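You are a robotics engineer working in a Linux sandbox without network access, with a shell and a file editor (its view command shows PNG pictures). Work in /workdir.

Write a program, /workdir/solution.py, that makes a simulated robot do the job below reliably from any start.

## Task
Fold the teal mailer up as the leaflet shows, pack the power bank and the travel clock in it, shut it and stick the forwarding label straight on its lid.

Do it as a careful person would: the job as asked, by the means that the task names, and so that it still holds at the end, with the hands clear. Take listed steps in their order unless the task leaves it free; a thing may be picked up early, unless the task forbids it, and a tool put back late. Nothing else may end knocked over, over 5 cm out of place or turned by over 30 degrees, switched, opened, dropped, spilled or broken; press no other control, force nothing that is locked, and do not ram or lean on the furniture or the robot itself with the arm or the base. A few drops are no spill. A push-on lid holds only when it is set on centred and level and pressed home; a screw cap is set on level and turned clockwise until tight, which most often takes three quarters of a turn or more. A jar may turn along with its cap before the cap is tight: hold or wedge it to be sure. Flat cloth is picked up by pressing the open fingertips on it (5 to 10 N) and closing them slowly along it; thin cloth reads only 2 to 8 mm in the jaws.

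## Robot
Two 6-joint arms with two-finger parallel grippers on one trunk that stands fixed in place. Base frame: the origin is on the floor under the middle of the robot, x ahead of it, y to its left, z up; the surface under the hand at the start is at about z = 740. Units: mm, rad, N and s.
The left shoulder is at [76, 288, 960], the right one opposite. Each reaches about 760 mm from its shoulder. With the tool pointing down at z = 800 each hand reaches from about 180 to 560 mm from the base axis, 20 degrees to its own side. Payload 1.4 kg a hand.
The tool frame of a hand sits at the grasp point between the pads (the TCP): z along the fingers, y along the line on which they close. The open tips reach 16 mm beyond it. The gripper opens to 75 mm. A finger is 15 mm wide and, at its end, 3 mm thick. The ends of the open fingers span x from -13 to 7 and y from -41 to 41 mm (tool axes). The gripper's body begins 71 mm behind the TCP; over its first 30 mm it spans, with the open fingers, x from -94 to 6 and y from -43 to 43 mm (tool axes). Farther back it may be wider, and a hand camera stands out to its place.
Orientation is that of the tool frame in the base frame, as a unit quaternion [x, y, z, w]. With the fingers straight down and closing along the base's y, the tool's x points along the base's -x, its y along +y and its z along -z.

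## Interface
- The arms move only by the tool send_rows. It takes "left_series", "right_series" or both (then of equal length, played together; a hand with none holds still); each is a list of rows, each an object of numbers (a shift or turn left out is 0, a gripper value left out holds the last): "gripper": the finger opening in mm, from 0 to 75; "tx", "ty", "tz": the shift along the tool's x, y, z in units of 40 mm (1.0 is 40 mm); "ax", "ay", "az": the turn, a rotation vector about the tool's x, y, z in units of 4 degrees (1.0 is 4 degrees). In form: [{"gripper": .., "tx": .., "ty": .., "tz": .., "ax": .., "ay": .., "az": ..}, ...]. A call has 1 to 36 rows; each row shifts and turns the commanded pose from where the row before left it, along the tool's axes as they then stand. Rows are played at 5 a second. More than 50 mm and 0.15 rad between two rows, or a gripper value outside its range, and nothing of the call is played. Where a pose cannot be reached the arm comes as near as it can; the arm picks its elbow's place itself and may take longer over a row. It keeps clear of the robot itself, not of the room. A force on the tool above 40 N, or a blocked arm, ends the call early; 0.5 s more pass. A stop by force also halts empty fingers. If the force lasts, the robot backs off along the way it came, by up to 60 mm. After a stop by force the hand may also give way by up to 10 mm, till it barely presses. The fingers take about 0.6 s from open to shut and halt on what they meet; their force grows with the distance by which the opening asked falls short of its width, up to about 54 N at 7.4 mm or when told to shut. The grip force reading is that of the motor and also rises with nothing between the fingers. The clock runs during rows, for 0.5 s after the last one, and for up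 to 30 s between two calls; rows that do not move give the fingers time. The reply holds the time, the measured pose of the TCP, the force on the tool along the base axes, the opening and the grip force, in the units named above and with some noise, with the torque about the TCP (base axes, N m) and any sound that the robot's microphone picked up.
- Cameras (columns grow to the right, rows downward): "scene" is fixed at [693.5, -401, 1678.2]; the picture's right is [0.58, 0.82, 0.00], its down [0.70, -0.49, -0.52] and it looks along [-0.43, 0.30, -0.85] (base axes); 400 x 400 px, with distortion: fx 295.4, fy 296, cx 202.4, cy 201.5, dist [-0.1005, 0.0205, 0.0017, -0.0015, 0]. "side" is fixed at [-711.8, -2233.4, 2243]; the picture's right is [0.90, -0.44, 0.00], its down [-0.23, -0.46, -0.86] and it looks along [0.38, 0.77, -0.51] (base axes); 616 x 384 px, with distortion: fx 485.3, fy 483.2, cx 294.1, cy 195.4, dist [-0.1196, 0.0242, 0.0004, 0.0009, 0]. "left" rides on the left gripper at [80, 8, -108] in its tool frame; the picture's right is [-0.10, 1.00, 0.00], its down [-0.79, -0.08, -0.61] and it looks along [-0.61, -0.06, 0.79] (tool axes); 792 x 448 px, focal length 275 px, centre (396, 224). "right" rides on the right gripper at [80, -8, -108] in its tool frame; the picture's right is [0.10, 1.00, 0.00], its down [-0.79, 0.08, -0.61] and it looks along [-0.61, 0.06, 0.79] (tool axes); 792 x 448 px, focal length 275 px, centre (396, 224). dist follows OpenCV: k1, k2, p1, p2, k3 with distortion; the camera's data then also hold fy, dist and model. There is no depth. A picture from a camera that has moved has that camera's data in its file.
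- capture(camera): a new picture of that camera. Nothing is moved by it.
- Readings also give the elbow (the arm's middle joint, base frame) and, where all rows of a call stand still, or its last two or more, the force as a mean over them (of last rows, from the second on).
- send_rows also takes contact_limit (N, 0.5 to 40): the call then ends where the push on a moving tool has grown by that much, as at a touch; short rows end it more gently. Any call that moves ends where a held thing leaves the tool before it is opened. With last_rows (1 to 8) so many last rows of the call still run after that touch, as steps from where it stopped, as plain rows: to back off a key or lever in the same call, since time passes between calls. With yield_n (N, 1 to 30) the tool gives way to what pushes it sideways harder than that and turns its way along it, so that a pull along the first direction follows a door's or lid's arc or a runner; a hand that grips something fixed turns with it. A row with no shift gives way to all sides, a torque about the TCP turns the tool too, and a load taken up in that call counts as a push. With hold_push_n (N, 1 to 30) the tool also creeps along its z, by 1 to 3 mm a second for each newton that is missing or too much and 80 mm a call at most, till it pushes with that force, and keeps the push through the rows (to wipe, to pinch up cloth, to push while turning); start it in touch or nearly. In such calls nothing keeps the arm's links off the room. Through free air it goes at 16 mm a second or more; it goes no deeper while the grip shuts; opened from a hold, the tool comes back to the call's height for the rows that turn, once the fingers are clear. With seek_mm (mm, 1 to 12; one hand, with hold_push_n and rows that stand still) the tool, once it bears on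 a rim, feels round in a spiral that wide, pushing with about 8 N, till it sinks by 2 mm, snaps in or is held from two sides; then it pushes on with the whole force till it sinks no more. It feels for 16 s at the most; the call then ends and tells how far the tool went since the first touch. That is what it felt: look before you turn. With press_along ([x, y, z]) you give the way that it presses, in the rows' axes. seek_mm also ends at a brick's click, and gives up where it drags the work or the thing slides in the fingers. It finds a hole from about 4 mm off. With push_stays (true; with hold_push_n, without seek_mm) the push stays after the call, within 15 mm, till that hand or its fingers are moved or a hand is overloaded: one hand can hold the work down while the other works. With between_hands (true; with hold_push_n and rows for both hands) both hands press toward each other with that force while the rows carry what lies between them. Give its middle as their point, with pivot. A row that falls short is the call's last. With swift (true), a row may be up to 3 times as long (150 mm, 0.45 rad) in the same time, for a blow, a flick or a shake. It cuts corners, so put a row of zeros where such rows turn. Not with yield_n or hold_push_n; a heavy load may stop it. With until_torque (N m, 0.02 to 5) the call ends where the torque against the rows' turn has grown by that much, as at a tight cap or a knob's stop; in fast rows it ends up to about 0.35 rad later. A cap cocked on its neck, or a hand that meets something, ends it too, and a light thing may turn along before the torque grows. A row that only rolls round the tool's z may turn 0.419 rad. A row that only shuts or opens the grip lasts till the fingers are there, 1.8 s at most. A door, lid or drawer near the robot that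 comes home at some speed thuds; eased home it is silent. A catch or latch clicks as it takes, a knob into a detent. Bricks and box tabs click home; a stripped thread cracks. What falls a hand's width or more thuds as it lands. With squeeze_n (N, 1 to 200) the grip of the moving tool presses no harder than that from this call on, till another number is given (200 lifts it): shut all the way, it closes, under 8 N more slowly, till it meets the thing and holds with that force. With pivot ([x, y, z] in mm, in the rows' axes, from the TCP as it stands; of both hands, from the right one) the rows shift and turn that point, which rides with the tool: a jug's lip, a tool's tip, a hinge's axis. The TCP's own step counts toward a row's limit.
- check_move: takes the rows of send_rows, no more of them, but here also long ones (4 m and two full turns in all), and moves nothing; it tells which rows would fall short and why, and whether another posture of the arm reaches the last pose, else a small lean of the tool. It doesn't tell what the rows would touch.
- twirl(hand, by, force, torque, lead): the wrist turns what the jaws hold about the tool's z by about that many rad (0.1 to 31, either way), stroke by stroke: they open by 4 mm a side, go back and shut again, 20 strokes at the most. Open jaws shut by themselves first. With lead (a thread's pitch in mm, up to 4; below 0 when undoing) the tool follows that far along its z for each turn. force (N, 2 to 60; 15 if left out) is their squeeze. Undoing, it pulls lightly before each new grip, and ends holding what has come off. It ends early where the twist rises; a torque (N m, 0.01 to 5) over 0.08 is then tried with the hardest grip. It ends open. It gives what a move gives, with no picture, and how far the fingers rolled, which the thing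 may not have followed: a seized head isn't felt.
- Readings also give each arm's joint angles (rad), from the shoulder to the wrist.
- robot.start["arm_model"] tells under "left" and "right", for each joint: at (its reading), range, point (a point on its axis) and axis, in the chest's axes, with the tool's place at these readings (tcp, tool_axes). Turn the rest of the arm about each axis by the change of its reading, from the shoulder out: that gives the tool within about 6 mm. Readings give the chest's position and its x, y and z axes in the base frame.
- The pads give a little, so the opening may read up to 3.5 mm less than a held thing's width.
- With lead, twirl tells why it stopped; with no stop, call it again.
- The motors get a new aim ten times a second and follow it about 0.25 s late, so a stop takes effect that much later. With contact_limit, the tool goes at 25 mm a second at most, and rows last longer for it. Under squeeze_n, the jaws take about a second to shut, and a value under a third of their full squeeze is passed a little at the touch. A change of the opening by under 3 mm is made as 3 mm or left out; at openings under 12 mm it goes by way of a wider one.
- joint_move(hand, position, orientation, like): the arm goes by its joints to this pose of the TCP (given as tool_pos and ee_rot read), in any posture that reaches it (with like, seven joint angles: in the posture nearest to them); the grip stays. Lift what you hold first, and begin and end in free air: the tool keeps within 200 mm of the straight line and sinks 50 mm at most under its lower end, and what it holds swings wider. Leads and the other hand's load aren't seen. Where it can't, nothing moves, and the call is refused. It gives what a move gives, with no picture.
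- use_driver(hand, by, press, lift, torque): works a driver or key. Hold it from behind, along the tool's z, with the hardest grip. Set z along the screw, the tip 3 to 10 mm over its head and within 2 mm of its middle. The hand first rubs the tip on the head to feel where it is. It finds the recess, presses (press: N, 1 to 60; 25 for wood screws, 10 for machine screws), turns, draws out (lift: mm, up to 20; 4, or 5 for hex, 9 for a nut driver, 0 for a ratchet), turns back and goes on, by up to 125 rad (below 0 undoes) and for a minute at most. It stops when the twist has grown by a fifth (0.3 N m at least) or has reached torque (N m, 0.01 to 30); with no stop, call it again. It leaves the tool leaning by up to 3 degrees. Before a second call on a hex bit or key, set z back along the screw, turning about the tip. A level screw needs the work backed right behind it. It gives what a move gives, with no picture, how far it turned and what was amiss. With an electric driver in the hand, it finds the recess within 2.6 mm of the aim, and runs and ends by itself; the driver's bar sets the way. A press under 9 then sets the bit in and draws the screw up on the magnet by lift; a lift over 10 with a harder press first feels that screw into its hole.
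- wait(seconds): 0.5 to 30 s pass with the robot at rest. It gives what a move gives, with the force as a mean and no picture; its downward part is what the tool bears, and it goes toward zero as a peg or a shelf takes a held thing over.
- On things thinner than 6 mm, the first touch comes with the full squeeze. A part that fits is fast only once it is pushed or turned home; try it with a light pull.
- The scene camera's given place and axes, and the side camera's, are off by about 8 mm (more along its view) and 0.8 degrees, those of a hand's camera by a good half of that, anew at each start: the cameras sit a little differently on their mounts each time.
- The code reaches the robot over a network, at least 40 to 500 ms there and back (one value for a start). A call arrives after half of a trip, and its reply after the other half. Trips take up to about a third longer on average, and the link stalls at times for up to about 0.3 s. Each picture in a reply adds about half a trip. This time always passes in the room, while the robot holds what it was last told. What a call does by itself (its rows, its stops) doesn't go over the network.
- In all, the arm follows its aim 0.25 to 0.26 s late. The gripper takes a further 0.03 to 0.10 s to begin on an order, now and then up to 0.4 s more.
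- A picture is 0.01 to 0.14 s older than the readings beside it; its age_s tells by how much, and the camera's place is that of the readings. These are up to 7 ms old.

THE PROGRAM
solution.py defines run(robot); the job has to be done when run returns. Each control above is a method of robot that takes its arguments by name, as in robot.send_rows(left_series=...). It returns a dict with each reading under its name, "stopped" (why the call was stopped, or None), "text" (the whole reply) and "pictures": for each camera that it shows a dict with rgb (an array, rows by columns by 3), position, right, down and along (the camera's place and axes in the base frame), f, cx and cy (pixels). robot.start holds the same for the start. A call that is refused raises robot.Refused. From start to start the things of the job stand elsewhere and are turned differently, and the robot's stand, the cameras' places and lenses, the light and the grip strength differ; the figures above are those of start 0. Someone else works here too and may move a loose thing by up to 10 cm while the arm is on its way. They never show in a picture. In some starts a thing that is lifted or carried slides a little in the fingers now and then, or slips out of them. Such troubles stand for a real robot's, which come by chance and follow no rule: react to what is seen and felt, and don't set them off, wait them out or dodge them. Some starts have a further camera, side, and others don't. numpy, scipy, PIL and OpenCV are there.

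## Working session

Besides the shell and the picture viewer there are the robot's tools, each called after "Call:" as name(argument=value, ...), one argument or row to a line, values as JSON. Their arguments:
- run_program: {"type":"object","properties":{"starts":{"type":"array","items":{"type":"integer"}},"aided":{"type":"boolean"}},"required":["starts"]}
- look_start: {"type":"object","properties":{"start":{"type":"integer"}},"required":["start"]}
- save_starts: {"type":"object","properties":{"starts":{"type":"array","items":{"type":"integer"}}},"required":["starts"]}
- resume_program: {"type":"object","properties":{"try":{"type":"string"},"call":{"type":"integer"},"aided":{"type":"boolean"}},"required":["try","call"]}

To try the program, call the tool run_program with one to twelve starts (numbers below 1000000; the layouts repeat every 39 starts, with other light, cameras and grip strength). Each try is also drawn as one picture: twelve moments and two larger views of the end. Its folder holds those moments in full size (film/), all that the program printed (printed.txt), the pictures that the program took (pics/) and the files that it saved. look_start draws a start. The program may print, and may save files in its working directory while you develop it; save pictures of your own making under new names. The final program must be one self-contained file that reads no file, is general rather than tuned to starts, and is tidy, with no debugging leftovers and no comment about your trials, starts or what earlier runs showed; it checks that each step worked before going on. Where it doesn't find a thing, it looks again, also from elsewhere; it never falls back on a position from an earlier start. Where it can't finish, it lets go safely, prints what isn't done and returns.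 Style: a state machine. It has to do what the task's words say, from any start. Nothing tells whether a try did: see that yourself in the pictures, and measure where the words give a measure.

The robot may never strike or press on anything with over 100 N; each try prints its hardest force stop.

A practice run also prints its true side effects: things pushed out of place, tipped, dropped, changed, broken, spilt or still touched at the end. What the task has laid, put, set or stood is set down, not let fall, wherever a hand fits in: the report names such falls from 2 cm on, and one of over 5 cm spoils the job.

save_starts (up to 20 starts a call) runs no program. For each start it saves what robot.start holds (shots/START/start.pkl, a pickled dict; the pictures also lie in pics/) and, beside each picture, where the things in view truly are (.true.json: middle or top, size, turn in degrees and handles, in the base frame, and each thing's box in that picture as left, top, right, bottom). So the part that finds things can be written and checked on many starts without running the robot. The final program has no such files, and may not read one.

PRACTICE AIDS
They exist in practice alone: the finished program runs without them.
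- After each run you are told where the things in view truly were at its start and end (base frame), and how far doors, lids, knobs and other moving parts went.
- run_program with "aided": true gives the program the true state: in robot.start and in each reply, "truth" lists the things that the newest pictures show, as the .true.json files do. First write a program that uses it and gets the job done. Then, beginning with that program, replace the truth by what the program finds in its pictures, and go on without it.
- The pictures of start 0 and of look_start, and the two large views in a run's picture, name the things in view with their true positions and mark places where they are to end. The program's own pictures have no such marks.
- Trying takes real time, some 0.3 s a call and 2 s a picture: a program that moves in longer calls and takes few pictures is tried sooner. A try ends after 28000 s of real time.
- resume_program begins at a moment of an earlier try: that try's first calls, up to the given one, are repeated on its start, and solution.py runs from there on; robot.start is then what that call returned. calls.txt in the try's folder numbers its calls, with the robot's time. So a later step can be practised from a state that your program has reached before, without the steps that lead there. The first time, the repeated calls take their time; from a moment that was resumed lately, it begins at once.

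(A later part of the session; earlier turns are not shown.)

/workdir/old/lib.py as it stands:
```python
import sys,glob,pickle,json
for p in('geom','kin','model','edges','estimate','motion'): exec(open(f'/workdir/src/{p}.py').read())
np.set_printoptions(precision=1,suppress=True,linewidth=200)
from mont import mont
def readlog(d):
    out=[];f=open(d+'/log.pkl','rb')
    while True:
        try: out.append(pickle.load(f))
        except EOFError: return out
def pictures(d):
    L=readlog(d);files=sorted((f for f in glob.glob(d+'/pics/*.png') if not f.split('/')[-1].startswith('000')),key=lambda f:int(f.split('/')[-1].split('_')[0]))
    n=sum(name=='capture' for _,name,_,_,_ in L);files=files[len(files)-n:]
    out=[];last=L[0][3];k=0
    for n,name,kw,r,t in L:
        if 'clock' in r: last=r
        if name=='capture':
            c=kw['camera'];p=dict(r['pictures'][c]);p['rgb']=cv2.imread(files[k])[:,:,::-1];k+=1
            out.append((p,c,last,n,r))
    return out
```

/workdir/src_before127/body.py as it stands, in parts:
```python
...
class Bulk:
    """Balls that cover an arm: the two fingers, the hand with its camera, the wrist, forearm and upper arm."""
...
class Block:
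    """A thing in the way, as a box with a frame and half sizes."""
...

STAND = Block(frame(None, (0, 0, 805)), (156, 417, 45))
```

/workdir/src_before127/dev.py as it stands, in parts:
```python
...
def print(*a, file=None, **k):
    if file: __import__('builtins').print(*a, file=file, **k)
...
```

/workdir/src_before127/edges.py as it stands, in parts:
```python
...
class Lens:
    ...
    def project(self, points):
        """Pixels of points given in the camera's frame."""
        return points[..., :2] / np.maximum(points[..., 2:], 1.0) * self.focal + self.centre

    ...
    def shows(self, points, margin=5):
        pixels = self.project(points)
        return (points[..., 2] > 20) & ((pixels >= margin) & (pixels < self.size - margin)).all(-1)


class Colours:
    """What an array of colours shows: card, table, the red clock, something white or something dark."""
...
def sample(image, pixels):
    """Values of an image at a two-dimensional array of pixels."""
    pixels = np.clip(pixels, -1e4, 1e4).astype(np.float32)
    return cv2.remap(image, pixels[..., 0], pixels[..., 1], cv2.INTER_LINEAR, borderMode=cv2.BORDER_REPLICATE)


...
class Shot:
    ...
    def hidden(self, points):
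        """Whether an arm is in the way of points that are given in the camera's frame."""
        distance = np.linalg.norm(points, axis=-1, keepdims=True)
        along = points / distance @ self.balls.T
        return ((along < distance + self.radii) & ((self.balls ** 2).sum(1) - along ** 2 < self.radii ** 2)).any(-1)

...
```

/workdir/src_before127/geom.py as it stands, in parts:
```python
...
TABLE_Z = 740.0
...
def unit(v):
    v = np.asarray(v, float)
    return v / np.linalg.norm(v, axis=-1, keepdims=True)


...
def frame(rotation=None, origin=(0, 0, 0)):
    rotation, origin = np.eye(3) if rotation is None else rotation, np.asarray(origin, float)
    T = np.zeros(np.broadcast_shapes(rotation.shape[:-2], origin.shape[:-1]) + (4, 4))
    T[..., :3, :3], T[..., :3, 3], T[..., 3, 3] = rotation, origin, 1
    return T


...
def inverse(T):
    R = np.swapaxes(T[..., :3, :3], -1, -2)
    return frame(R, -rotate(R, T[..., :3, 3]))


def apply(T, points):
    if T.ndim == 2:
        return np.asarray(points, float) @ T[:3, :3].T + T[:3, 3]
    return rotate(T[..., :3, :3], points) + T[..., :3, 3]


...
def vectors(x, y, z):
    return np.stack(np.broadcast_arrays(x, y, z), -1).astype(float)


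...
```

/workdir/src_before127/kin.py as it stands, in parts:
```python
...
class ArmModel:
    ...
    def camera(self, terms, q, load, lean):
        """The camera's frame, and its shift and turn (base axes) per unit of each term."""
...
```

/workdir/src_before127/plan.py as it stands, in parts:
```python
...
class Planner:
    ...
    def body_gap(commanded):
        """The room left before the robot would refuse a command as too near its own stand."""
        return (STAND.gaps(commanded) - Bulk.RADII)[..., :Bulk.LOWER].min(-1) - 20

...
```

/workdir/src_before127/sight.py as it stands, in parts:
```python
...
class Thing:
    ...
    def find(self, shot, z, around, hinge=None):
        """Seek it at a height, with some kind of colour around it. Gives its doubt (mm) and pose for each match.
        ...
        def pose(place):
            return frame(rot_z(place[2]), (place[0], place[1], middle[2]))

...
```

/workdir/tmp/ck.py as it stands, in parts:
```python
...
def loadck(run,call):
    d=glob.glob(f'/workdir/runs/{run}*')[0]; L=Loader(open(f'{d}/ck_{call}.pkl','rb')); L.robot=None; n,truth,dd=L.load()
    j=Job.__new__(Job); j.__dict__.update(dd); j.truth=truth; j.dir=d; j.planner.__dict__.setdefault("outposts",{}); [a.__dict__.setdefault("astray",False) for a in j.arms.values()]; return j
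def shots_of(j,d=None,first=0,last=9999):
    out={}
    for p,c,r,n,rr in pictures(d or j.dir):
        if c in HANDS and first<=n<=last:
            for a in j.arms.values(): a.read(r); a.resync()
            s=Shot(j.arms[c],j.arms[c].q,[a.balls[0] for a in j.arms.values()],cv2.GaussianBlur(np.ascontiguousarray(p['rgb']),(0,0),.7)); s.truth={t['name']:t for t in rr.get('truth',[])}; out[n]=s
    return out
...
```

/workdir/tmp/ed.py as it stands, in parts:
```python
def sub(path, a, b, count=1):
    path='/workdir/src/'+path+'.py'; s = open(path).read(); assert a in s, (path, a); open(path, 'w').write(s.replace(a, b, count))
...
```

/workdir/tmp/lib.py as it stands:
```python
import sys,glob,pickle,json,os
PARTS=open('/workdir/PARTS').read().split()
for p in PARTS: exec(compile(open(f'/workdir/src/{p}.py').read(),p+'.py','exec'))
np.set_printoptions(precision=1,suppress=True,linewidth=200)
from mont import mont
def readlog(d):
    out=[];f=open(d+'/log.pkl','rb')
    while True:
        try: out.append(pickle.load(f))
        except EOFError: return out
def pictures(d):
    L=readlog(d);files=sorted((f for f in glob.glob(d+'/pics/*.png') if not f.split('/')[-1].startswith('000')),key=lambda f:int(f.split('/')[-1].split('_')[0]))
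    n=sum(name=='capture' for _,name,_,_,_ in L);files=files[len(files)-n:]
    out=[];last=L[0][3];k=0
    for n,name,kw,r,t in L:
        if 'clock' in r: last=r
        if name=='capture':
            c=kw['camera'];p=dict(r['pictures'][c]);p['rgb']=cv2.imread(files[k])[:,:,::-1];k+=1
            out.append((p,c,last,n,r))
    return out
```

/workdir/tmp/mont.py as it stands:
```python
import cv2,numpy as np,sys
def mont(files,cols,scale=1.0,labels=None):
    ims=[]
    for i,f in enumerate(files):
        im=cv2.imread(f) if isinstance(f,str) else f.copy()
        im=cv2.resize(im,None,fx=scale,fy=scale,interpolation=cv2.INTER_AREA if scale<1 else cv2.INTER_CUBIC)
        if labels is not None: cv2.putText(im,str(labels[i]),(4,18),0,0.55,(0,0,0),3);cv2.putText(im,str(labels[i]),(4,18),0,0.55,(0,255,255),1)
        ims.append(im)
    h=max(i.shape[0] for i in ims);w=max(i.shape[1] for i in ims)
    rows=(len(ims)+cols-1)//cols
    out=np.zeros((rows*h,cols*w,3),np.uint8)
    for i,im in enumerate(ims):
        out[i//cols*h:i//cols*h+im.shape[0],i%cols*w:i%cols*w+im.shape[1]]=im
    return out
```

```bash
cd /workdir/tmp; export OMP_NUM_THREADS=1; cat ed.py; python3 - <<'E'
from ed import *
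sub('body',"STAND = Block(frame(None, (0, 0, 805)), (156, 417, 45))","STAND = Block(frame(None, (0, 0, 805)), (156, 417, 45))\nSHOULDER = Block(frame(None, (76, 300, 900)), (0, 0, 50))")
sub('plan','''        """The room left before the robot would refuse a command as too near its own stand."""
        return (STAND.gaps(commanded) - Bulk.RADII)[..., :Bulk.LOWER].min(-1) - 20''','''        """The room left before the robot would refuse a command as too near its own stand or a shoulder."""
        gaps = np.minimum(STAND.gaps(commanded) - 20, SHOULDER.gaps(np.abs(commanded)) - 60)
        return (gaps - Bulk.RADII)[..., :Bulk.LOWER].min(-1)''')
E
cd ..; grep -E "XX|!!" runs/126_start77/dev.txt | cut -c1-200; grep -n -B30 -m1 "does not stay" runs/126_start77/dev.txt | cut -c1-200; cat src/sight.py; cat src/dev.py
```

```text
def sub(path, a, b, count=1):
    path='/workdir/src/'+path+'.py'; s = open(path).read(); assert a in s, (path, a); open(path, 'w').write(s.replace(a, b, count))
def swap(path, start, end, new):
    path='/workdir/src/'+path+'.py'; s = open(path).read(); i=s.index(start); j=s.index(end,i+len(start)) if end else len(s); open(path,'w').write(s[:i]+new+s[j:])
88 XX the travel clock does not stay put raise_ear:2523 stage:2410 site:2401 pick:2735
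148 XX the travel clock does not stay put raise_ear:2523 stage:2410 site:2401 pick:2735
203 XX the travel clock does not stay put raise_ear:2523 stage:2410 site:2401 pick:2735
262 XX the travel clock does not stay put raise_ear:2523 stage:2410 site:2401 pick:2735
316 XX the travel clock does not stay put raise_ear:2523 stage:2410 site:2401 pick:2735
   !! 747 heard: click, click
   !! 870 heard: click, click
   !! 932 right hand out of reach, approached as far as the arm can: row 15 (row 15: the arm would meet the other arm; short by 6.0 mm and 0.035 rad)
933 XX a move fell short bend_tuck:2823 bite:2536 approach:2215 look:2150 travel:2061 play:1137
20-30   look r 302 0.89 [374.7  86.2 264.4] d[-12.  -9.  -2.]
21-32   look r 217 0.88 [374.5  85.4 264.4] d[-12. -10.  -2.]
22-32   thing power bank [ 556.  -230.8] 150 [583.0, -214.0, 748.0] 152.0
23-32   thing travel clock [ 610.8 -107.8] 75 [637.0, -88.0, 749.0] -104.0
24-32   thing forwarding label [611.6 290.6] -154 [617.0, 310.0, 815.0] -62.0
25-32   ground [271.2 301.1] [-510. -510.]
26-32 == RAISE_EAR cpu 15 clock 98
27-32  grasp r facing=1 lean=25 tilt=0 skew=0 along=0 m=18
28-34   spot power bank [ 561.7 -229.1] 150 [583.0, -214.0, 748.0] 152.0
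29-39   spot power bank [ 561.3 -231.1] 149 [583.0, -214.0, 748.0] 152.0
30-47  grasp r facing=1 lean=45 tilt=0 skew=0 along=0 m=16
31-49   spot travel clock [ 612.8 -104.4] 73 [637.0, -88.0, 749.0] -104.0
32-54   spot travel clock NO [637.0, -88.0, 749.0] -104.0
33-56   spot travel clock [ 619.7 -105.1] 74 [637.0, -88.0, 749.0] -104.0
34-56  grasp r facing=1 lean=45 tilt=0 skew=0 along=0 m=16
35-58   spot travel clock [ 611.8 -103. ] 74 [637.0, -88.0, 749.0] -104.0
36-62   spot travel clock NO [637.0, -88.0, 749.0] -104.0
37-64   spot travel clock [ 617.2 -102.8] 74 [637.0, -88.0, 749.0] -104.0
38-64  grasp r facing=1 lean=45 tilt=0 skew=0 along=0 m=16
39-66   spot travel clock [ 616.3 -104.3] 73 [637.0, -88.0, 749.0] -104.0
40-71   spot travel clock NO [637.0, -88.0, 749.0] -104.0
41-73   spot travel clock [ 618.1 -104.8] 74 [637.0, -88.0, 749.0] -104.0
42-73  grasp r facing=1 lean=45 tilt=0 skew=0 along=0 m=16
43-75   spot travel clock [ 613.5 -104. ] 74 [637.0, -88.0, 749.0] -104.0
44-78   spot travel clock NO [637.0, -88.0, 749.0] -104.0
45-80   spot travel clock [ 618.5 -104.9] 74 [637.0, -88.0, 749.0] -104.0
46-80  grasp r facing=1 lean=45 tilt=0 skew=0 along=0 m=16
47-82   spot travel clock [ 611.2 -103.2] 74 [637.0, -88.0, 749.0] -104.0
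48-86   spot travel clock NO [637.0, -88.0, 749.0] -104.0
49-88   spot travel clock [ 618.8 -105.5] 73 [637.0, -88.0, 749.0] -104.0
50:88 XX the travel clock does not stay put raise_ear:2523 stage:2410 site:2401 pick:2735


# ---------------------------------------------------------------- finding things

def cover(shots, shape, guesses):
    """The misfit and the place (x, y, yaw) at which the mailer best covers the card in some pictures, sought from guesses."""
    outlines = [apply(panel, np.c_[outline, np.zeros(len(outline))])
                for panel, outline in zip(BLANK.frames(shape), BLANK.outlines)]
    corners, ends = np.concatenate(outlines), np.cumsum([len(outline) for outline in outlines])[:-1]
    evidence = []
    for shot in shots:
        colours = Colours(shot.image[::4, ::4])
        pixels = 4 * np.moveaxis(np.indices(colours.card.shape)[::-1], 0, -1)
        plain = ~colours.dark & ~shot.hidden(600 * shot.lens.rays(pixels))
        evidence.append(np.where(colours.card, 1.0, -1.0 * plain))

    def misfit(place):
        world, total = apply(box_at(place), corners), 0.0
        for shot, signs in zip(shots, evidence):
            mask = np.zeros(signs.shape, np.uint8)
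            for polygon in np.split(np.clip(4 * shot.pixels(world), -2e4, 2e4).astype(np.int32), ends):
                cv2.fillPoly(mask, [polygon], 1, shift=4)
            total -= signs[mask > 0].sum()
        return total
    simplex = np.r_[np.zeros((1, 3)), np.diag([30, 30, 12])]
    fits = [minimize(misfit, guess, method='Nelder-Mead', options=dict(initial_simplex=guess + simplex, maxfev=70))
            for guess in sorted(guesses, key=misfit)[:5]]
    best = min(fits, key=lambda fit: fit.fun)
    return best.fun, best.x


class Thing:
    """A flat thing with rounded corners, known by its colour and size. Its pose is that of its underside."""
    WAYS = np.array(arc(0, 0, 1, 0, 345, 24))

    def __init__(self, name, size, colour, rounding):
        self.name, self.half, self.colour, self.pose = name, np.array(size) / 2, colour, None
        outline, bevel = np.sign(self.WAYS + 1e-9) * (self.half[:2] - rounding) + rounding * self.WAYS, rounding / 2
        self.rings = np.array([vectors(*(outline - inset * self.WAYS).T, z)
                               for inset, z in ((bevel, size[2]), (0, size[2] - bevel), (0, bevel))])

    @property
    def block(self):
        return Block(self.pose @ frame(None, self.half * UP), self.half)

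    def points_in(self, tool):
        """Points of its outline in a tool's frame."""
        return apply(inverse(tool) @ self.pose, self.rings[::2, ::2].reshape(-1, 3))

    def put(self, pose):
        """Give it a new pose, turned by half a turn if that is nearer to the last one."""
        self.pose = pose @ frame(rot_z(180 * (self.pose is not None and self.pose[:3, 0] @ pose[:3, 0] < 0)))

    def cells_inside(self, shot, box, shape):
        """The cells of the mailer's floor over which a picture shows its colour."""
        cells = np.array(list(itertools.product(range(-72, 73, 4), range(-48, 49, 4), [2 * self.half[2]])))
        seen = apply(inverse(shot.camera) @ box, cells)
        plain = BLANK.cast(BLANK.frames(shape), (inverse(box) @ shot.camera)[:3, 3], cells).min(0) > 1
        own = getattr(Colours(sample(shot.image, shot.lens.project(seen)[None])), self.colour)[0]
        return cells[plain & own & shot.lens.shows(seen) & ~shot.hidden(seen)]

    def stays(self, shot, least=0):
        """Whether a picture shows its colour all round the inside of its top's outline, at so many points at least."""
        ring = self.WAYS / np.abs(self.WAYS).max(1, keepdims=True) * (self.half[:2] - 5)
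        seen = apply(inverse(shot.camera) @ self.pose, vectors(*ring.T, 2 * self.half[2]))
        own = getattr(Colours(sample(shot.image, shot.lens.project(seen)[None])), self.colour)[0]
        plain = shot.lens.shows(seen) & ~shot.hidden(seen)
        return plain.sum() >= least and (plain & ~own).sum() <= 0.3 * plain.sum()

    def find(self, shot, z, around, hinge=None):
        """Seek it at a height, with some kind of colour around it. Gives its doubt (mm) and pose for each match.

        If it sags from a hinge, the pose is the one that it would have if it did not.
        """
        colours, matches = Colours(shot.image), []
        own = getattr(colours, self.colour)
        near = cv2.dilate(own.astype(np.uint8), np.ones((15, 15))) > 0
        mask = cv2.morphologyEx((own | colours.white & near).astype(np.uint8), cv2.MORPH_CLOSE, np.ones((5, 5)))
        for contour in cv2.findContours(mask, cv2.RETR_EXTERNAL, cv2.CHAIN_APPROX_NONE)[0]:
            contour = contour[:, 0]
            middle, size, _ = cv2.minAreaRect(shot.on_level(contour, z + 2 * self.half[2])[:, :2].astype(np.float32))
            middle = np.array([*middle, z])
            if len(contour) < 40 or not 0.3 < np.prod(size) / np.prod(2 * self.half[:2]) < 3.5:
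                continue
            extents = contour @ self.WAYS.T
            beyond = contour[extents.argmax(0)] + 4 * self.WAYS
            depth, steepness = apply(inverse(shot.camera), middle)[2], unit(shot.camera[:3, 3] - middle)[2]
            points = depth * shot.lens.rays(beyond)
            plain = shot.lens.shows(points, 1) & ~shot.hidden(points)
            columns, rows = beyond[plain].astype(int).T
            if steepness > 0.35 and plain.sum() >= 14 and getattr(colours, around)[rows, columns].mean() > 0.25:
                scale = depth / shot.lens.focal[0]
                miss, pose = self.match(shot, middle, extents.max(0) + 0.5, plain, scale, hinge)
                if miss < 1.5 + 0.8 * scale:
                    matches.append(((miss + scale + 0.15 * (~plain).sum()) / steepness ** 2, pose))
        return matches

    def match(self, shot, middle, extents, plain, scale, hinge):
        """Fit its outline to a patch's extents. Its sides may or may not be part of the patch."""
        usual = np.zeros(0) if hinge is None else 0.25 * cross(UP, unit(middle - hinge))[:2]

        def pose(place):
            return frame(rot_z(place[2]), (place[0], place[1], middle[2]))

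        def misses(place):
            sag = np.eye(4) if hinge is None else placed(rot_exp([*place[3:], 0]), hinge, hinge)
            reach = (shot.pixels(apply(sag @ pose(place), self.rings)) @ self.WAYS.T).max(1)
            top, whole = reach[:2].max(0), reach.max(0)
            return np.r_[scale * (np.clip(extents, top, whole) - extents + 0.1 * (whole - extents))[plain], 6 * (place[3:] - usual)]
        fit = min((least_squares(misses, (*middle[:2], yaw, *usual), loss='soft_l1', max_nfev=20) for yaw in (0, 60, 120)),
                  key=lambda fit: fit.cost)
        return np.sqrt(np.mean(fit.fun ** 2)), pose(fit.x)


class Ground:
    """Where the table is bare. Its near and right edges are open; whatever else bounds it is tall, and leans back like the leaflet."""
    CELL, CORNER = 6.0, np.array([60.0, -780.0])

    def __init__(self, shots, panels, blocks):
        cells = np.moveaxis(np.indices((150, 260)), 0, -1) * self.CELL + self.CORNER
        points = vectors(cells[..., 0], cells[..., 1], TABLE_Z)
        bare = np.zeros(cells.shape[:2], bool)
        for shot in shots:
            seen = apply(inverse(shot.camera), points)
            bare |= shot.lens.shows(seen) & Colours(sample(shot.image, shot.lens.project(seen))).table & ~shot.hidden(seen)
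        labels = ndimage.label(ndimage.binary_opening(bare, iterations=2))[0]
        bare = (labels > 0) & (np.bincount(labels[30:110, 55:205].ravel(), minlength=labels.max() + 1)[labels] > 100)
        covered = (BLANK.gaps(panels, points.reshape(-1, 3)).min(0) < 15).reshape(bare.shape)
        for block in blocks:
            covered |= block.gaps(points) < 45
        self.near = self.edge(cells[:, 58:202], bare[:, 58:202], covered[:, 58:202])
        self.right = self.edge(*(np.swapaxes(part[55:105], 0, 1) for part in (cells[..., ::-1], bare, covered)))
        wall = max(np.percentile((bare * cells[..., 1])[55:105].max(1), 25) - 20, 500)
        unseen = (self.support(points) < np.where(cells[..., 1] > 450, 140, 40)) & (cells[..., 1] < wall)
        free = ndimage.binary_closing(bare | covered, iterations=3) | unseen
        self.room = self.CELL * ndimage.distance_transform_edt(ndimage.binary_fill_holes(free))

    @staticmethod
    def edge(cells, bare, covered):
        """Slope and intercept of the line at which the bare cells begin, from the columns in which nothing covers it."""
        first, columns = bare.argmax(0), np.arange(bare.shape[1])
        plain = bare.any(0) & ~covered[np.maximum(first - 3, 0), columns]
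        if plain.sum() < 8:
            raise Setback('the edges of the table were not found')
        slope, intercept = siegelslopes(*cells[first, columns][plain].T)
        return slope, intercept

    def gaps(self, points):
        feet = points[..., :2] - 0.4 * np.clip(points[..., 2:] - TABLE_Z, 0, 250) * X[:2]
        cell = np.clip(np.round((feet - self.CORNER) / self.CELL), 0, np.subtract(self.room.shape, 1)).astype(int)
        return self.room[cell[..., 0], cell[..., 1]] - self.CELL

    def support(self, points):
        """How far points are from the table's open edges."""
        x, y = points[..., 0], points[..., 1]
        return np.minimum(x - np.polyval(self.near, y), y - np.polyval(self.right, x))


import pickle, time, sys, os, warnings, traceback
np.set_printoptions(precision=1, suppress=True, linewidth=200)
DEV = open('dev.txt', 'w')
G = globals()

class Log:
    def __init__(s, robot, n=0):
        s.robot = robot; s.start = robot.start; s.Refused = robot.Refused; s.n = n; s.truth = {}
        s.f = open('log.pkl', 'wb'); s.dump('start', {}, robot.start)
    def dump(s, name, kw, r):
        r = dict(r); r['pictures'] = {c: {k: v for k, v in p.items() if k != 'rgb'} for c, p in r.get('pictures', {}).items()}
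        s.now = {t['name']: t for t in r.get('truth', [])}; s.truth.update(s.now); s.clock = r.get('clock', getattr(s, 'clock', 0))
        pickle.dump((s.n, name, kw, r, time.time()), s.f); s.f.flush()
        for l in r.get('text', '').split('\n'):
            if 'short' in l or 'stopped' in l or 'hear' in l or 'left the' in l: print('   !!', s.n, l[:150], file=DEV, flush=True)
    def __getattr__(s, name):
        def call(**kw):
            s.n += 1
            r = getattr(s.robot, name)(**kw); s.dump(name, kw, r); return r
        return call

SHORT = {'teal mailer ' + k: v for k, v in {'front wall': 'front', 'back wall': 'back', 'lid': 'lid', 'tuck flap': 'tuck', **{f'{a} {b}': c + d for a, d in (('left', 'L'), ('right', 'R')) for b, c in (('front ear', 'front_ear'), ('back ear', 'back_ear'), ('lid wing', 'wing'), ('outer wall', 'outer'), ('wall top', 'top'), ('inner wall', 'inner'))}}.items()}
def mailer(now):
    m, t = now.get('teal mailer'), now.get('teal mailer inside top')
    return m or (t and dict(t, tilt=t.get('tilt', 0), centre=[round(v) for v in t['centre'] - rot_z(t['yaw']) @ (0, 4, 2)])) or {}
def brief(k): return k.replace('ront', '').replace('ack', '').replace('_ear', 'e').replace('uter', '').replace('nner', '').replace('top', 't').replace('ing', '')
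def true_angles(log): return {SHORT[n]: t['now'] for n, t in log.now.items() if n in SHORT}
def registry():
    out = {}
    def walk(key, v):
        if isinstance(v, Family): out.setdefault(key, v)
        elif isinstance(v, Fold): walk(key + ('w',), v.works)
        elif isinstance(v, list): [walk(key + (i,), x) for i, x in enumerate(v)]
        elif isinstance(v, dict): [walk(key + (i,), x) for i, x in v.items()]
    for k, v in list(G.items()):
        if k.isupper() and k != 'G': walk((k,), v)
    return out
class Saver(pickle.Pickler):
    def persistent_id(s, o):
        if isinstance(o, Family): return next((('f', k) for k, v in registry().items() if v is o), ('none',))
        if isinstance(o, Fold): return next((('F', k, i) for k, v in list(G.items()) if k.isupper() and k != 'G' for i, x in (v.items() if isinstance(v, dict) else [(None, v)]) if x is o), ('none',))
        if isinstance(o, Log): return ('robot',)
        if isinstance(o, type) and G.get(o.__name__) is o: return ('g', o.__name__)
class Loader(pickle.Unpickler):
    def persistent_load(s, p): return (G[p[1]] if p[2] is None else G[p[1]][p[2]]) if p[0] == 'F' else registry()[p[1]] if p[0] == 'f' else G[p[1]] if p[0] == 'g' else s.robot if p[0] == 'robot' else None
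def text(st): return st.hand[0] + ' ' + ' '.join(f'{k}={v[0]:.0f}' for k, v in st.values.items()) + f' m={st.margin:.0f}' if st else '-'

class Dev(Job):
    SPY = False
    def say(s, *a): print(s.rig.robot.n, *a, file=DEV, flush=True)
    def save(s, name=None):
        log = s.rig.robot; d = {k: v for k, v in s.__dict__.items() if k != 'troubles' and not callable(v)}; s.rig.__dict__.pop('play', None)
        Saver(open(f'ck_{name or log.n}.pkl', 'wb')).dump((log.n, log.truth, d))
    @classmethod
    def load(cls, robot, path):
        log = Log(robot); L = Loader(open(path, 'rb')); L.robot = log; log.n, log.truth, d = L.load()
        s = cls.__new__(cls); s.__dict__.update(d); [s.__dict__.setdefault(k, None) for k in ('latest', 'staged')]; s.planner.__dict__.setdefault('failures', Counter()); s.rig.__dict__.setdefault('clicks', 0); s.planner.__dict__.setdefault('outposts', {}); [a.__dict__.setdefault('astray', False) for a in s.arms.values()]; [a.read(robot.start) for a in s.arms.values() if not hasattr(a, 'friction') and setattr(a, 'friction', a.model.friction(a.q))]; s.troubles = Setback, robot.Refused; return s
    def step(s, state):
        s.state = state; s.save(); s.say('==', state.name, f'cpu {time.process_time():.0f} clock {s.rig.robot.clock:.0f}')
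        if state.name in STOP or s.visits[State.RECOVER] >= PATIENCE and state is State.RECOVER: return State.DONE
        def wrapped(f):
            def g():
                try: return f()
                except s.troubles as e:
                    s.say('XX', e, ' '.join(f'{x.name}:{x.lineno}' for x in traceback.extract_tb(e.__traceback__)[1:] if x.name not in ('g', 'call'))); s.spy('at trouble', force=True); raise
            return g
        name = state.name.lower(); setattr(s, name, wrapped(getattr(s, name)))
        try: return Job.step(s, state)
        finally: delattr(s, name)
    def status(s):
        log = s.rig.robot; m = mailer(log.now); t = true_angles(log); b = s.belief; out = f'{b.place}'
        if m: out += f" d{np.r_[b.place[:2] - m['centre'][:2], wrap(b.place[2] - m['yaw'])].round()}" + (f" TILT {m['tilt']}" if m['tilt'] > 2 else '') + (f" t{b.mean[b.PLACE][2:5] - (741.4, 0, 0)}" if np.abs(b.mean[b.PLACE][3:5]).max() > .9 else '')
        for k in BLANK.names:
            done = k[-1] in s.rolled and k[:4] != 'wing' and abs(t.get(k, 90) - 90) < 12 and abs(b.angle(k) - 90) < 12
            if (abs(b.angle(k)) > 5 or abs(t.get(k, 0)) > 5) and not done: out += f' {brief(k)}={b.angle(k):.0f}' + '?' * int(b.doubt(k) > 3) + (f'({t[k]:.0f})' if k in t and abs(t[k] - b.angle(k)) > 3 else '')
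        return out
    def spy(s, tag, hand=None, force=False):
        if (s.SPY is True or s.state.name in (s.SPY or ()) or force) and 'truth' in s.rig.robot.start:
            log = s.rig.robot; log.capture(camera='scene'); m = mailer(log.now)
            s.say('  spy', tag, *([apply(inverse(s.belief.box()) @ s.arms[hand].tool, TIP_END), 'w', s.arms[hand].width, 'F', s.belief.box()[:3, :3].T @ s.arms[hand].force] if hand else []), m.get('centre'), m.get('yaw'), m.get('tilt'),
                  ' '.join(f'{brief(k)}={v:.0f}' for k, v in sorted(true_angles(log).items()) if abs(v) > 5.5 and not (k[-1] in s.rolled and k[:4] != 'wing')), s.true_label() if 'LABEL' in s.state.name else '')
    def learn(s, shots, *a, **k):
        f = s.belief.interpret; keep = []
        s.belief.interpret = lambda *a: keep.append(f(*a)) or keep[0]
        try: ok = Job.learn(s, shots, *a, **k)
        finally: del s.belief.interpret
        a = np.concatenate([e.agreement() for e in keep[0][2]])
        s.say('  look', shots[0].hand[0], len(a), f'{a.mean():.2f}' if len(a) else '', s.status() if ok else 'NO'); return ok
    def choose(s, *a):
        st = Job.choose(s, *a); s.say(' stroke', text(st)); return st
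    def grasp(s, *a):
        st = Job.grasp(s, *a); s.say(' grasp', text(st[1])); return st
    def take(s, hold):
        if not hold.same(s.hold): s.say(' take', text(hold))
        Job.take(s, hold)
    def carry(s, place, *a):
        b = s.belief.place; Job.carry(s, place, *a); s.say(' carry', b, place, s.belief.place)
    def drag(s, place):
        s.say(' drag', s.belief.place, place); Job.drag(s, place)
    def leg(s, stroke, name, *a, **k):
        Job.leg(s, stroke, name, *a, **k)
        if name not in ('near', 'leave'): s.spy(name, stroke.hand)
    def press(s, stroke, name, **k):
        Job.press(s, stroke, name, **k); s.spy(name, stroke.hand)
    def watch(s, hand):
        play = s.rig.play
        def spied(*a, **k):
            r = play(*a, **k); s.spy(str(k), hand); return r
        s.rig.play = spied
    def follow(s, stroke, name, *a, **k):
        o = Job.follow(s, stroke, name, *a, **k); s.spy(f'{name} o{s.belief.box()[:3, :3].T @ o}', stroke.hand); return o
    def spot(s, thing, shots):
        ok = Job.spot(s, thing, shots); T = s.rig.robot.truth.get(thing.name)
        if len(shots) == 1: s.say('  spot', thing.name, *([thing.pose[:2, 3], round(heading(thing.pose[:3, 0]))] if ok else ['NO']), *([T['centre'], T['yaw']] if T else []))
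        return ok
    def inside(s, item, shot):
        ok = Job.inside(s, item, shot); s.say('  inside', item.name, len(s.packed.get(item.name, [])), s.packed[item.name].mean(0) if ok else ''); return ok
    def see_label(s, *a):
        e = Job.see_label(s, *a)
        s.say('  label', *([] if e is None else [e[:2, 3], round(heading(e[:3, 0]), 1)]), 'true', s.true_label()); return e
    def true_label(s):
        log = s.rig.robot; l, m = log.now.get('forwarding label'), mailer(log.now)
        return f"{apply(inverse(frame(rot_z(m['yaw']), m['centre'])), l['centre'])} {wrap(2 * (l['yaw'] - m['yaw'])) / 2}" if l and m else ''
    def chart(s, shots):
        Job.chart(s, shots); T = s.rig.robot.truth
        for t in s.items + [s.label]: s.say('  thing', t.name, *([] if t.pose is None else [t.pose[:2, 3], round(heading(t.pose[:3, 0]))]), *([T[t.name]['centre'], T[t.name]['yaw']] if t.name in T else []))
        s.say('  ground', np.polyval(s.planner.ground.near, [-400, 400]), np.polyval(s.planner.ground.right, [400, 650]))

STOP, RESUME, PATIENCE = [], None, 0
def print(*a, file=None, **k):
    if file: __import__('builtins').print(*a, file=file, **k)
def trial(job): job.run()
def run(robot):
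    try:
        job = Dev.load(robot, RESUME) if RESUME else Dev(Log(robot))
        trial(job); job.say('end', f'cpu {time.process_time():.0f} clock {job.rig.robot.clock:.0f}')
    except Exception: print(''.join(l for l in traceback.format_exc().splitlines(True) if not l.strip().startswith(('~', '^')))[-1200:], file=DEV, flush=True)
```

```bash
cd /workdir; grep -n "capture" runs/126_start77/calls.txt | sed -n 15,30p | cut -c1-150; ls runs/126_start77/pics | sed -n 15,50p | tr '\n' ' '; cat tmp/ck.py; cat pics.py; grep -B22 -m1 "does not stay" runs/126_start108/dev.txt | cut -c1-160
```

```text
30:30 93.9 s capture
32:32 97.6 s capture
34:34 106.8 s capture
39:39 112.6 s capture
49:49 140.1 s capture
54:54 145.8 s capture
56:56 150.9 s capture
58:58 155.8 s capture
62:62 160.3 s capture
64:64 167.1 s capture
66:66 173.6 s capture
71:71 179.5 s capture
73:73 186.6 s capture
75:75 193.3 s capture
78:78 196.6 s capture
80:80 203.3 s capture
007_right.json 007_right.png 009_left.json 009_left.png 010_right.json 010_right.png 015_left.json 015_left.png 018_left.json 018_left.png 021_left.json 021_left.png 025_left.json 025_left.png 028_left.json 028_left.png 033_right.json 033_right.png 036_right.json 036_right.png 039_right.json 039_right.png 042_right.json 042_right.png 044_right.json 044_right.png 047_right.json 047_right.png 053_right.json 053_right.png 066_right.json 066_right.png 071_right.json 071_right.png 074_right.json 074_right.png from lib import *
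_d=os.getcwd(); os.chdir('/workdir/tmp'); exec(compile(open('/workdir/src/dev.py').read(),'dev.py','exec')); os.chdir(_d)
def loadck(run,call):
    d=glob.glob(f'/workdir/runs/{run}*')[0]; L=Loader(open(f'{d}/ck_{call}.pkl','rb')); L.robot=None; n,truth,dd=L.load()
    j=Job.__new__(Job); j.__dict__.update(dd); j.truth=truth; j.dir=d; j.planner.__dict__.setdefault("outposts",{}); [a.__dict__.setdefault("astray",False) for a in j.arms.values()]; return j
def shots_of(j,d=None,first=0,last=9999):
    out={}
    for p,c,r,n,rr in pictures(d or j.dir):
        if c in HANDS and first<=n<=last:
            for a in j.arms.values(): a.read(r); a.resync()
            s=Shot(j.arms[c],j.arms[c].q,[a.balls[0] for a in j.arms.values()],cv2.GaussianBlur(np.ascontiguousarray(p['rgb']),(0,0),.7)); s.truth={t['name']:t for t in rr.get('truth',[])}; out[n]=s
    return out
from builtins import print
import sys,glob,cv2
sys.path.insert(0,'/workdir/tmp')
from mont import mont
import argparse
a=argparse.ArgumentParser();a.add_argument('-d',default='');a.add_argument('-c',default='');a.add_argument('-n',type=int,default=6);a.add_argument('-s',type=float,default=0.8);a.add_argument('-k',type=int,default=2);a.add_argument('-f',default='');a.add_argument('--crop',default='');a.add_argument('--film',action='store_true')
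a=a.parse_args()
d=sorted(glob.glob('/workdir/runs/'+a.d+'*'))[-1]
fs=sorted(glob.glob(d+('/film/*.png' if a.film else '/pics/*'+a.c+'*.png')),key=lambda f:(len(f.split('/')[-1].split('_')[0]),f))
if a.f: fs=[f for f in fs if f.split('/')[-1].split('_')[0].lstrip('0') in a.f.split(',')]
else: fs=fs[-a.n:]
ims=[cv2.imread(f) for f in fs]
if a.crop: x0,y0,x1,y1=map(int,a.crop.split(','));ims=[i[y0:y1,x0:x1] for i in ims]
cv2.imwrite('/workdir/tmp/a.png',mont(ims,a.k,a.s,[f.split('/')[-1][:-4] for f in fs]));print(d,[f.split('/')[-1] for f in fs])
525   look r 291 0.95 [420.   21.4 -90. ] d[-1.  5.  1.] t[ 0.1  2.2 -0.2] f=88 b=87 feR=90? beR=84
   !! 547 heard: click, click
550 == ROLL_SIDES cpu 117 clock 1167
551   look r 395 0.74 [427.9  27.2 -89.7] d[-1.  3.  0.] f=91 b=89
551 == ROLL_SIDES cpu 117 clock 1167
551 == PACK cpu 117 clock 1167
551  stroke r facing=-1 lean=35 tilt=10 skew=0 along=0 m=12
551  grasp r facing=1 tilt=0 skew=0 along=0 lean=35 m=18
553   spot power bank NO [405.0, -467.0, 748.0] 64.0
555   spot power bank [ 405.9 -461. ] 64 [405.0, -467.0, 748.0] 64.0
555  grasp r facing=1 tilt=0 skew=0 along=0 lean=35 m=18
557   spot power bank NO [405.0, -467.0, 748.0] 64.0
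559   spot power bank [ 407.6 -460.9] 64 [405.0, -467.0, 748.0] 64.0
559  grasp r facing=1 tilt=0 skew=0 along=0 lean=35 m=18
561   spot power bank NO [405.0, -467.0, 748.0] 64.0
563   spot power bank [ 407.  -460.4] 64 [405.0, -467.0, 748.0] 64.0
563  grasp r facing=1 tilt=0 skew=0 along=0 lean=35 m=18
565   spot power bank NO [405.0, -467.0, 748.0] 64.0
567   spot power bank [ 407.2 -460.5] 64 [405.0, -467.0, 748.0] 64.0
567  grasp r facing=1 tilt=0 skew=0 along=0 lean=35 m=18
569   spot power bank NO [405.0, -467.0, 748.0] 64.0
571   spot power bank [ 407.8 -461. ] 64 [405.0, -467.0, 748.0] 64.0
571 XX the power bank does not stay put pack:2809 pick:2735
```

```bash
cd /workdir/tmp; export OMP_NUM_THREADS=1; cat > mv1.py <<'E'
from ck import *
from mont import mont
ims=[]
for run,ck,calls,k in (('126_start77',32,(49,54),1),('126_start108',551,(553,557),0)):
    j=loadck(run,ck); S=shots_of(j,first=calls[0],last=calls[-1]); it=j.items[k]
    for n in calls:
        if n not in S: print('no',n,list(S)); continue
        s=S[n]; im=s.image[...,::-1].copy()
        ring = it.WAYS / np.abs(it.WAYS).max(1, keepdims=True) * (it.half[:2] - 5)
        seen = apply(inverse(s.camera) @ it.pose, vectors(*ring.T, 2 * it.half[2]))
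        own = getattr(Colours(sample(s.image, s.lens.project(seen)[None])), it.colour)[0]
        plain = s.lens.shows(seen) & ~s.hidden(seen)
        for p,o,pl in zip(s.lens.project(seen),own,plain): cv2.circle(im,tuple(int(v) for v in p),3,(0,255,0) if pl and o else (0,0,255) if pl else (255,0,0),-1)
        print(run,n,plain.sum(),(plain&~own).sum(),it.find(s,TABLE_Z,'table'), unit(s.camera[:3,3]-it.pose[:3,3]))
        ims.append(im)
cv2.imwrite('a.png',mont(ims,2,.8,['']*len(ims)))
E
python3 mv1.py
```

```text
126_start77 49 24 13 [(np.float64(3.5425155710269727), array([[   0.3,   -1. ,    0. ,  611.6],
       [   1. ,    0.3,    0. , -103.5],
       [   0. ,    0. ,    1. ,  740. ],
       [   0. ,    0. ,    0. ,    1. ]]))] [-0.8  0.2  0.6]
126_start77 54 24 18 [] [-0.9  0.2  0.4]
126_start108 553 19 8 [] [-0.6  0.3  0.8]
126_start108 557 18 7 [] [-0.6  0.2  0.8]
```

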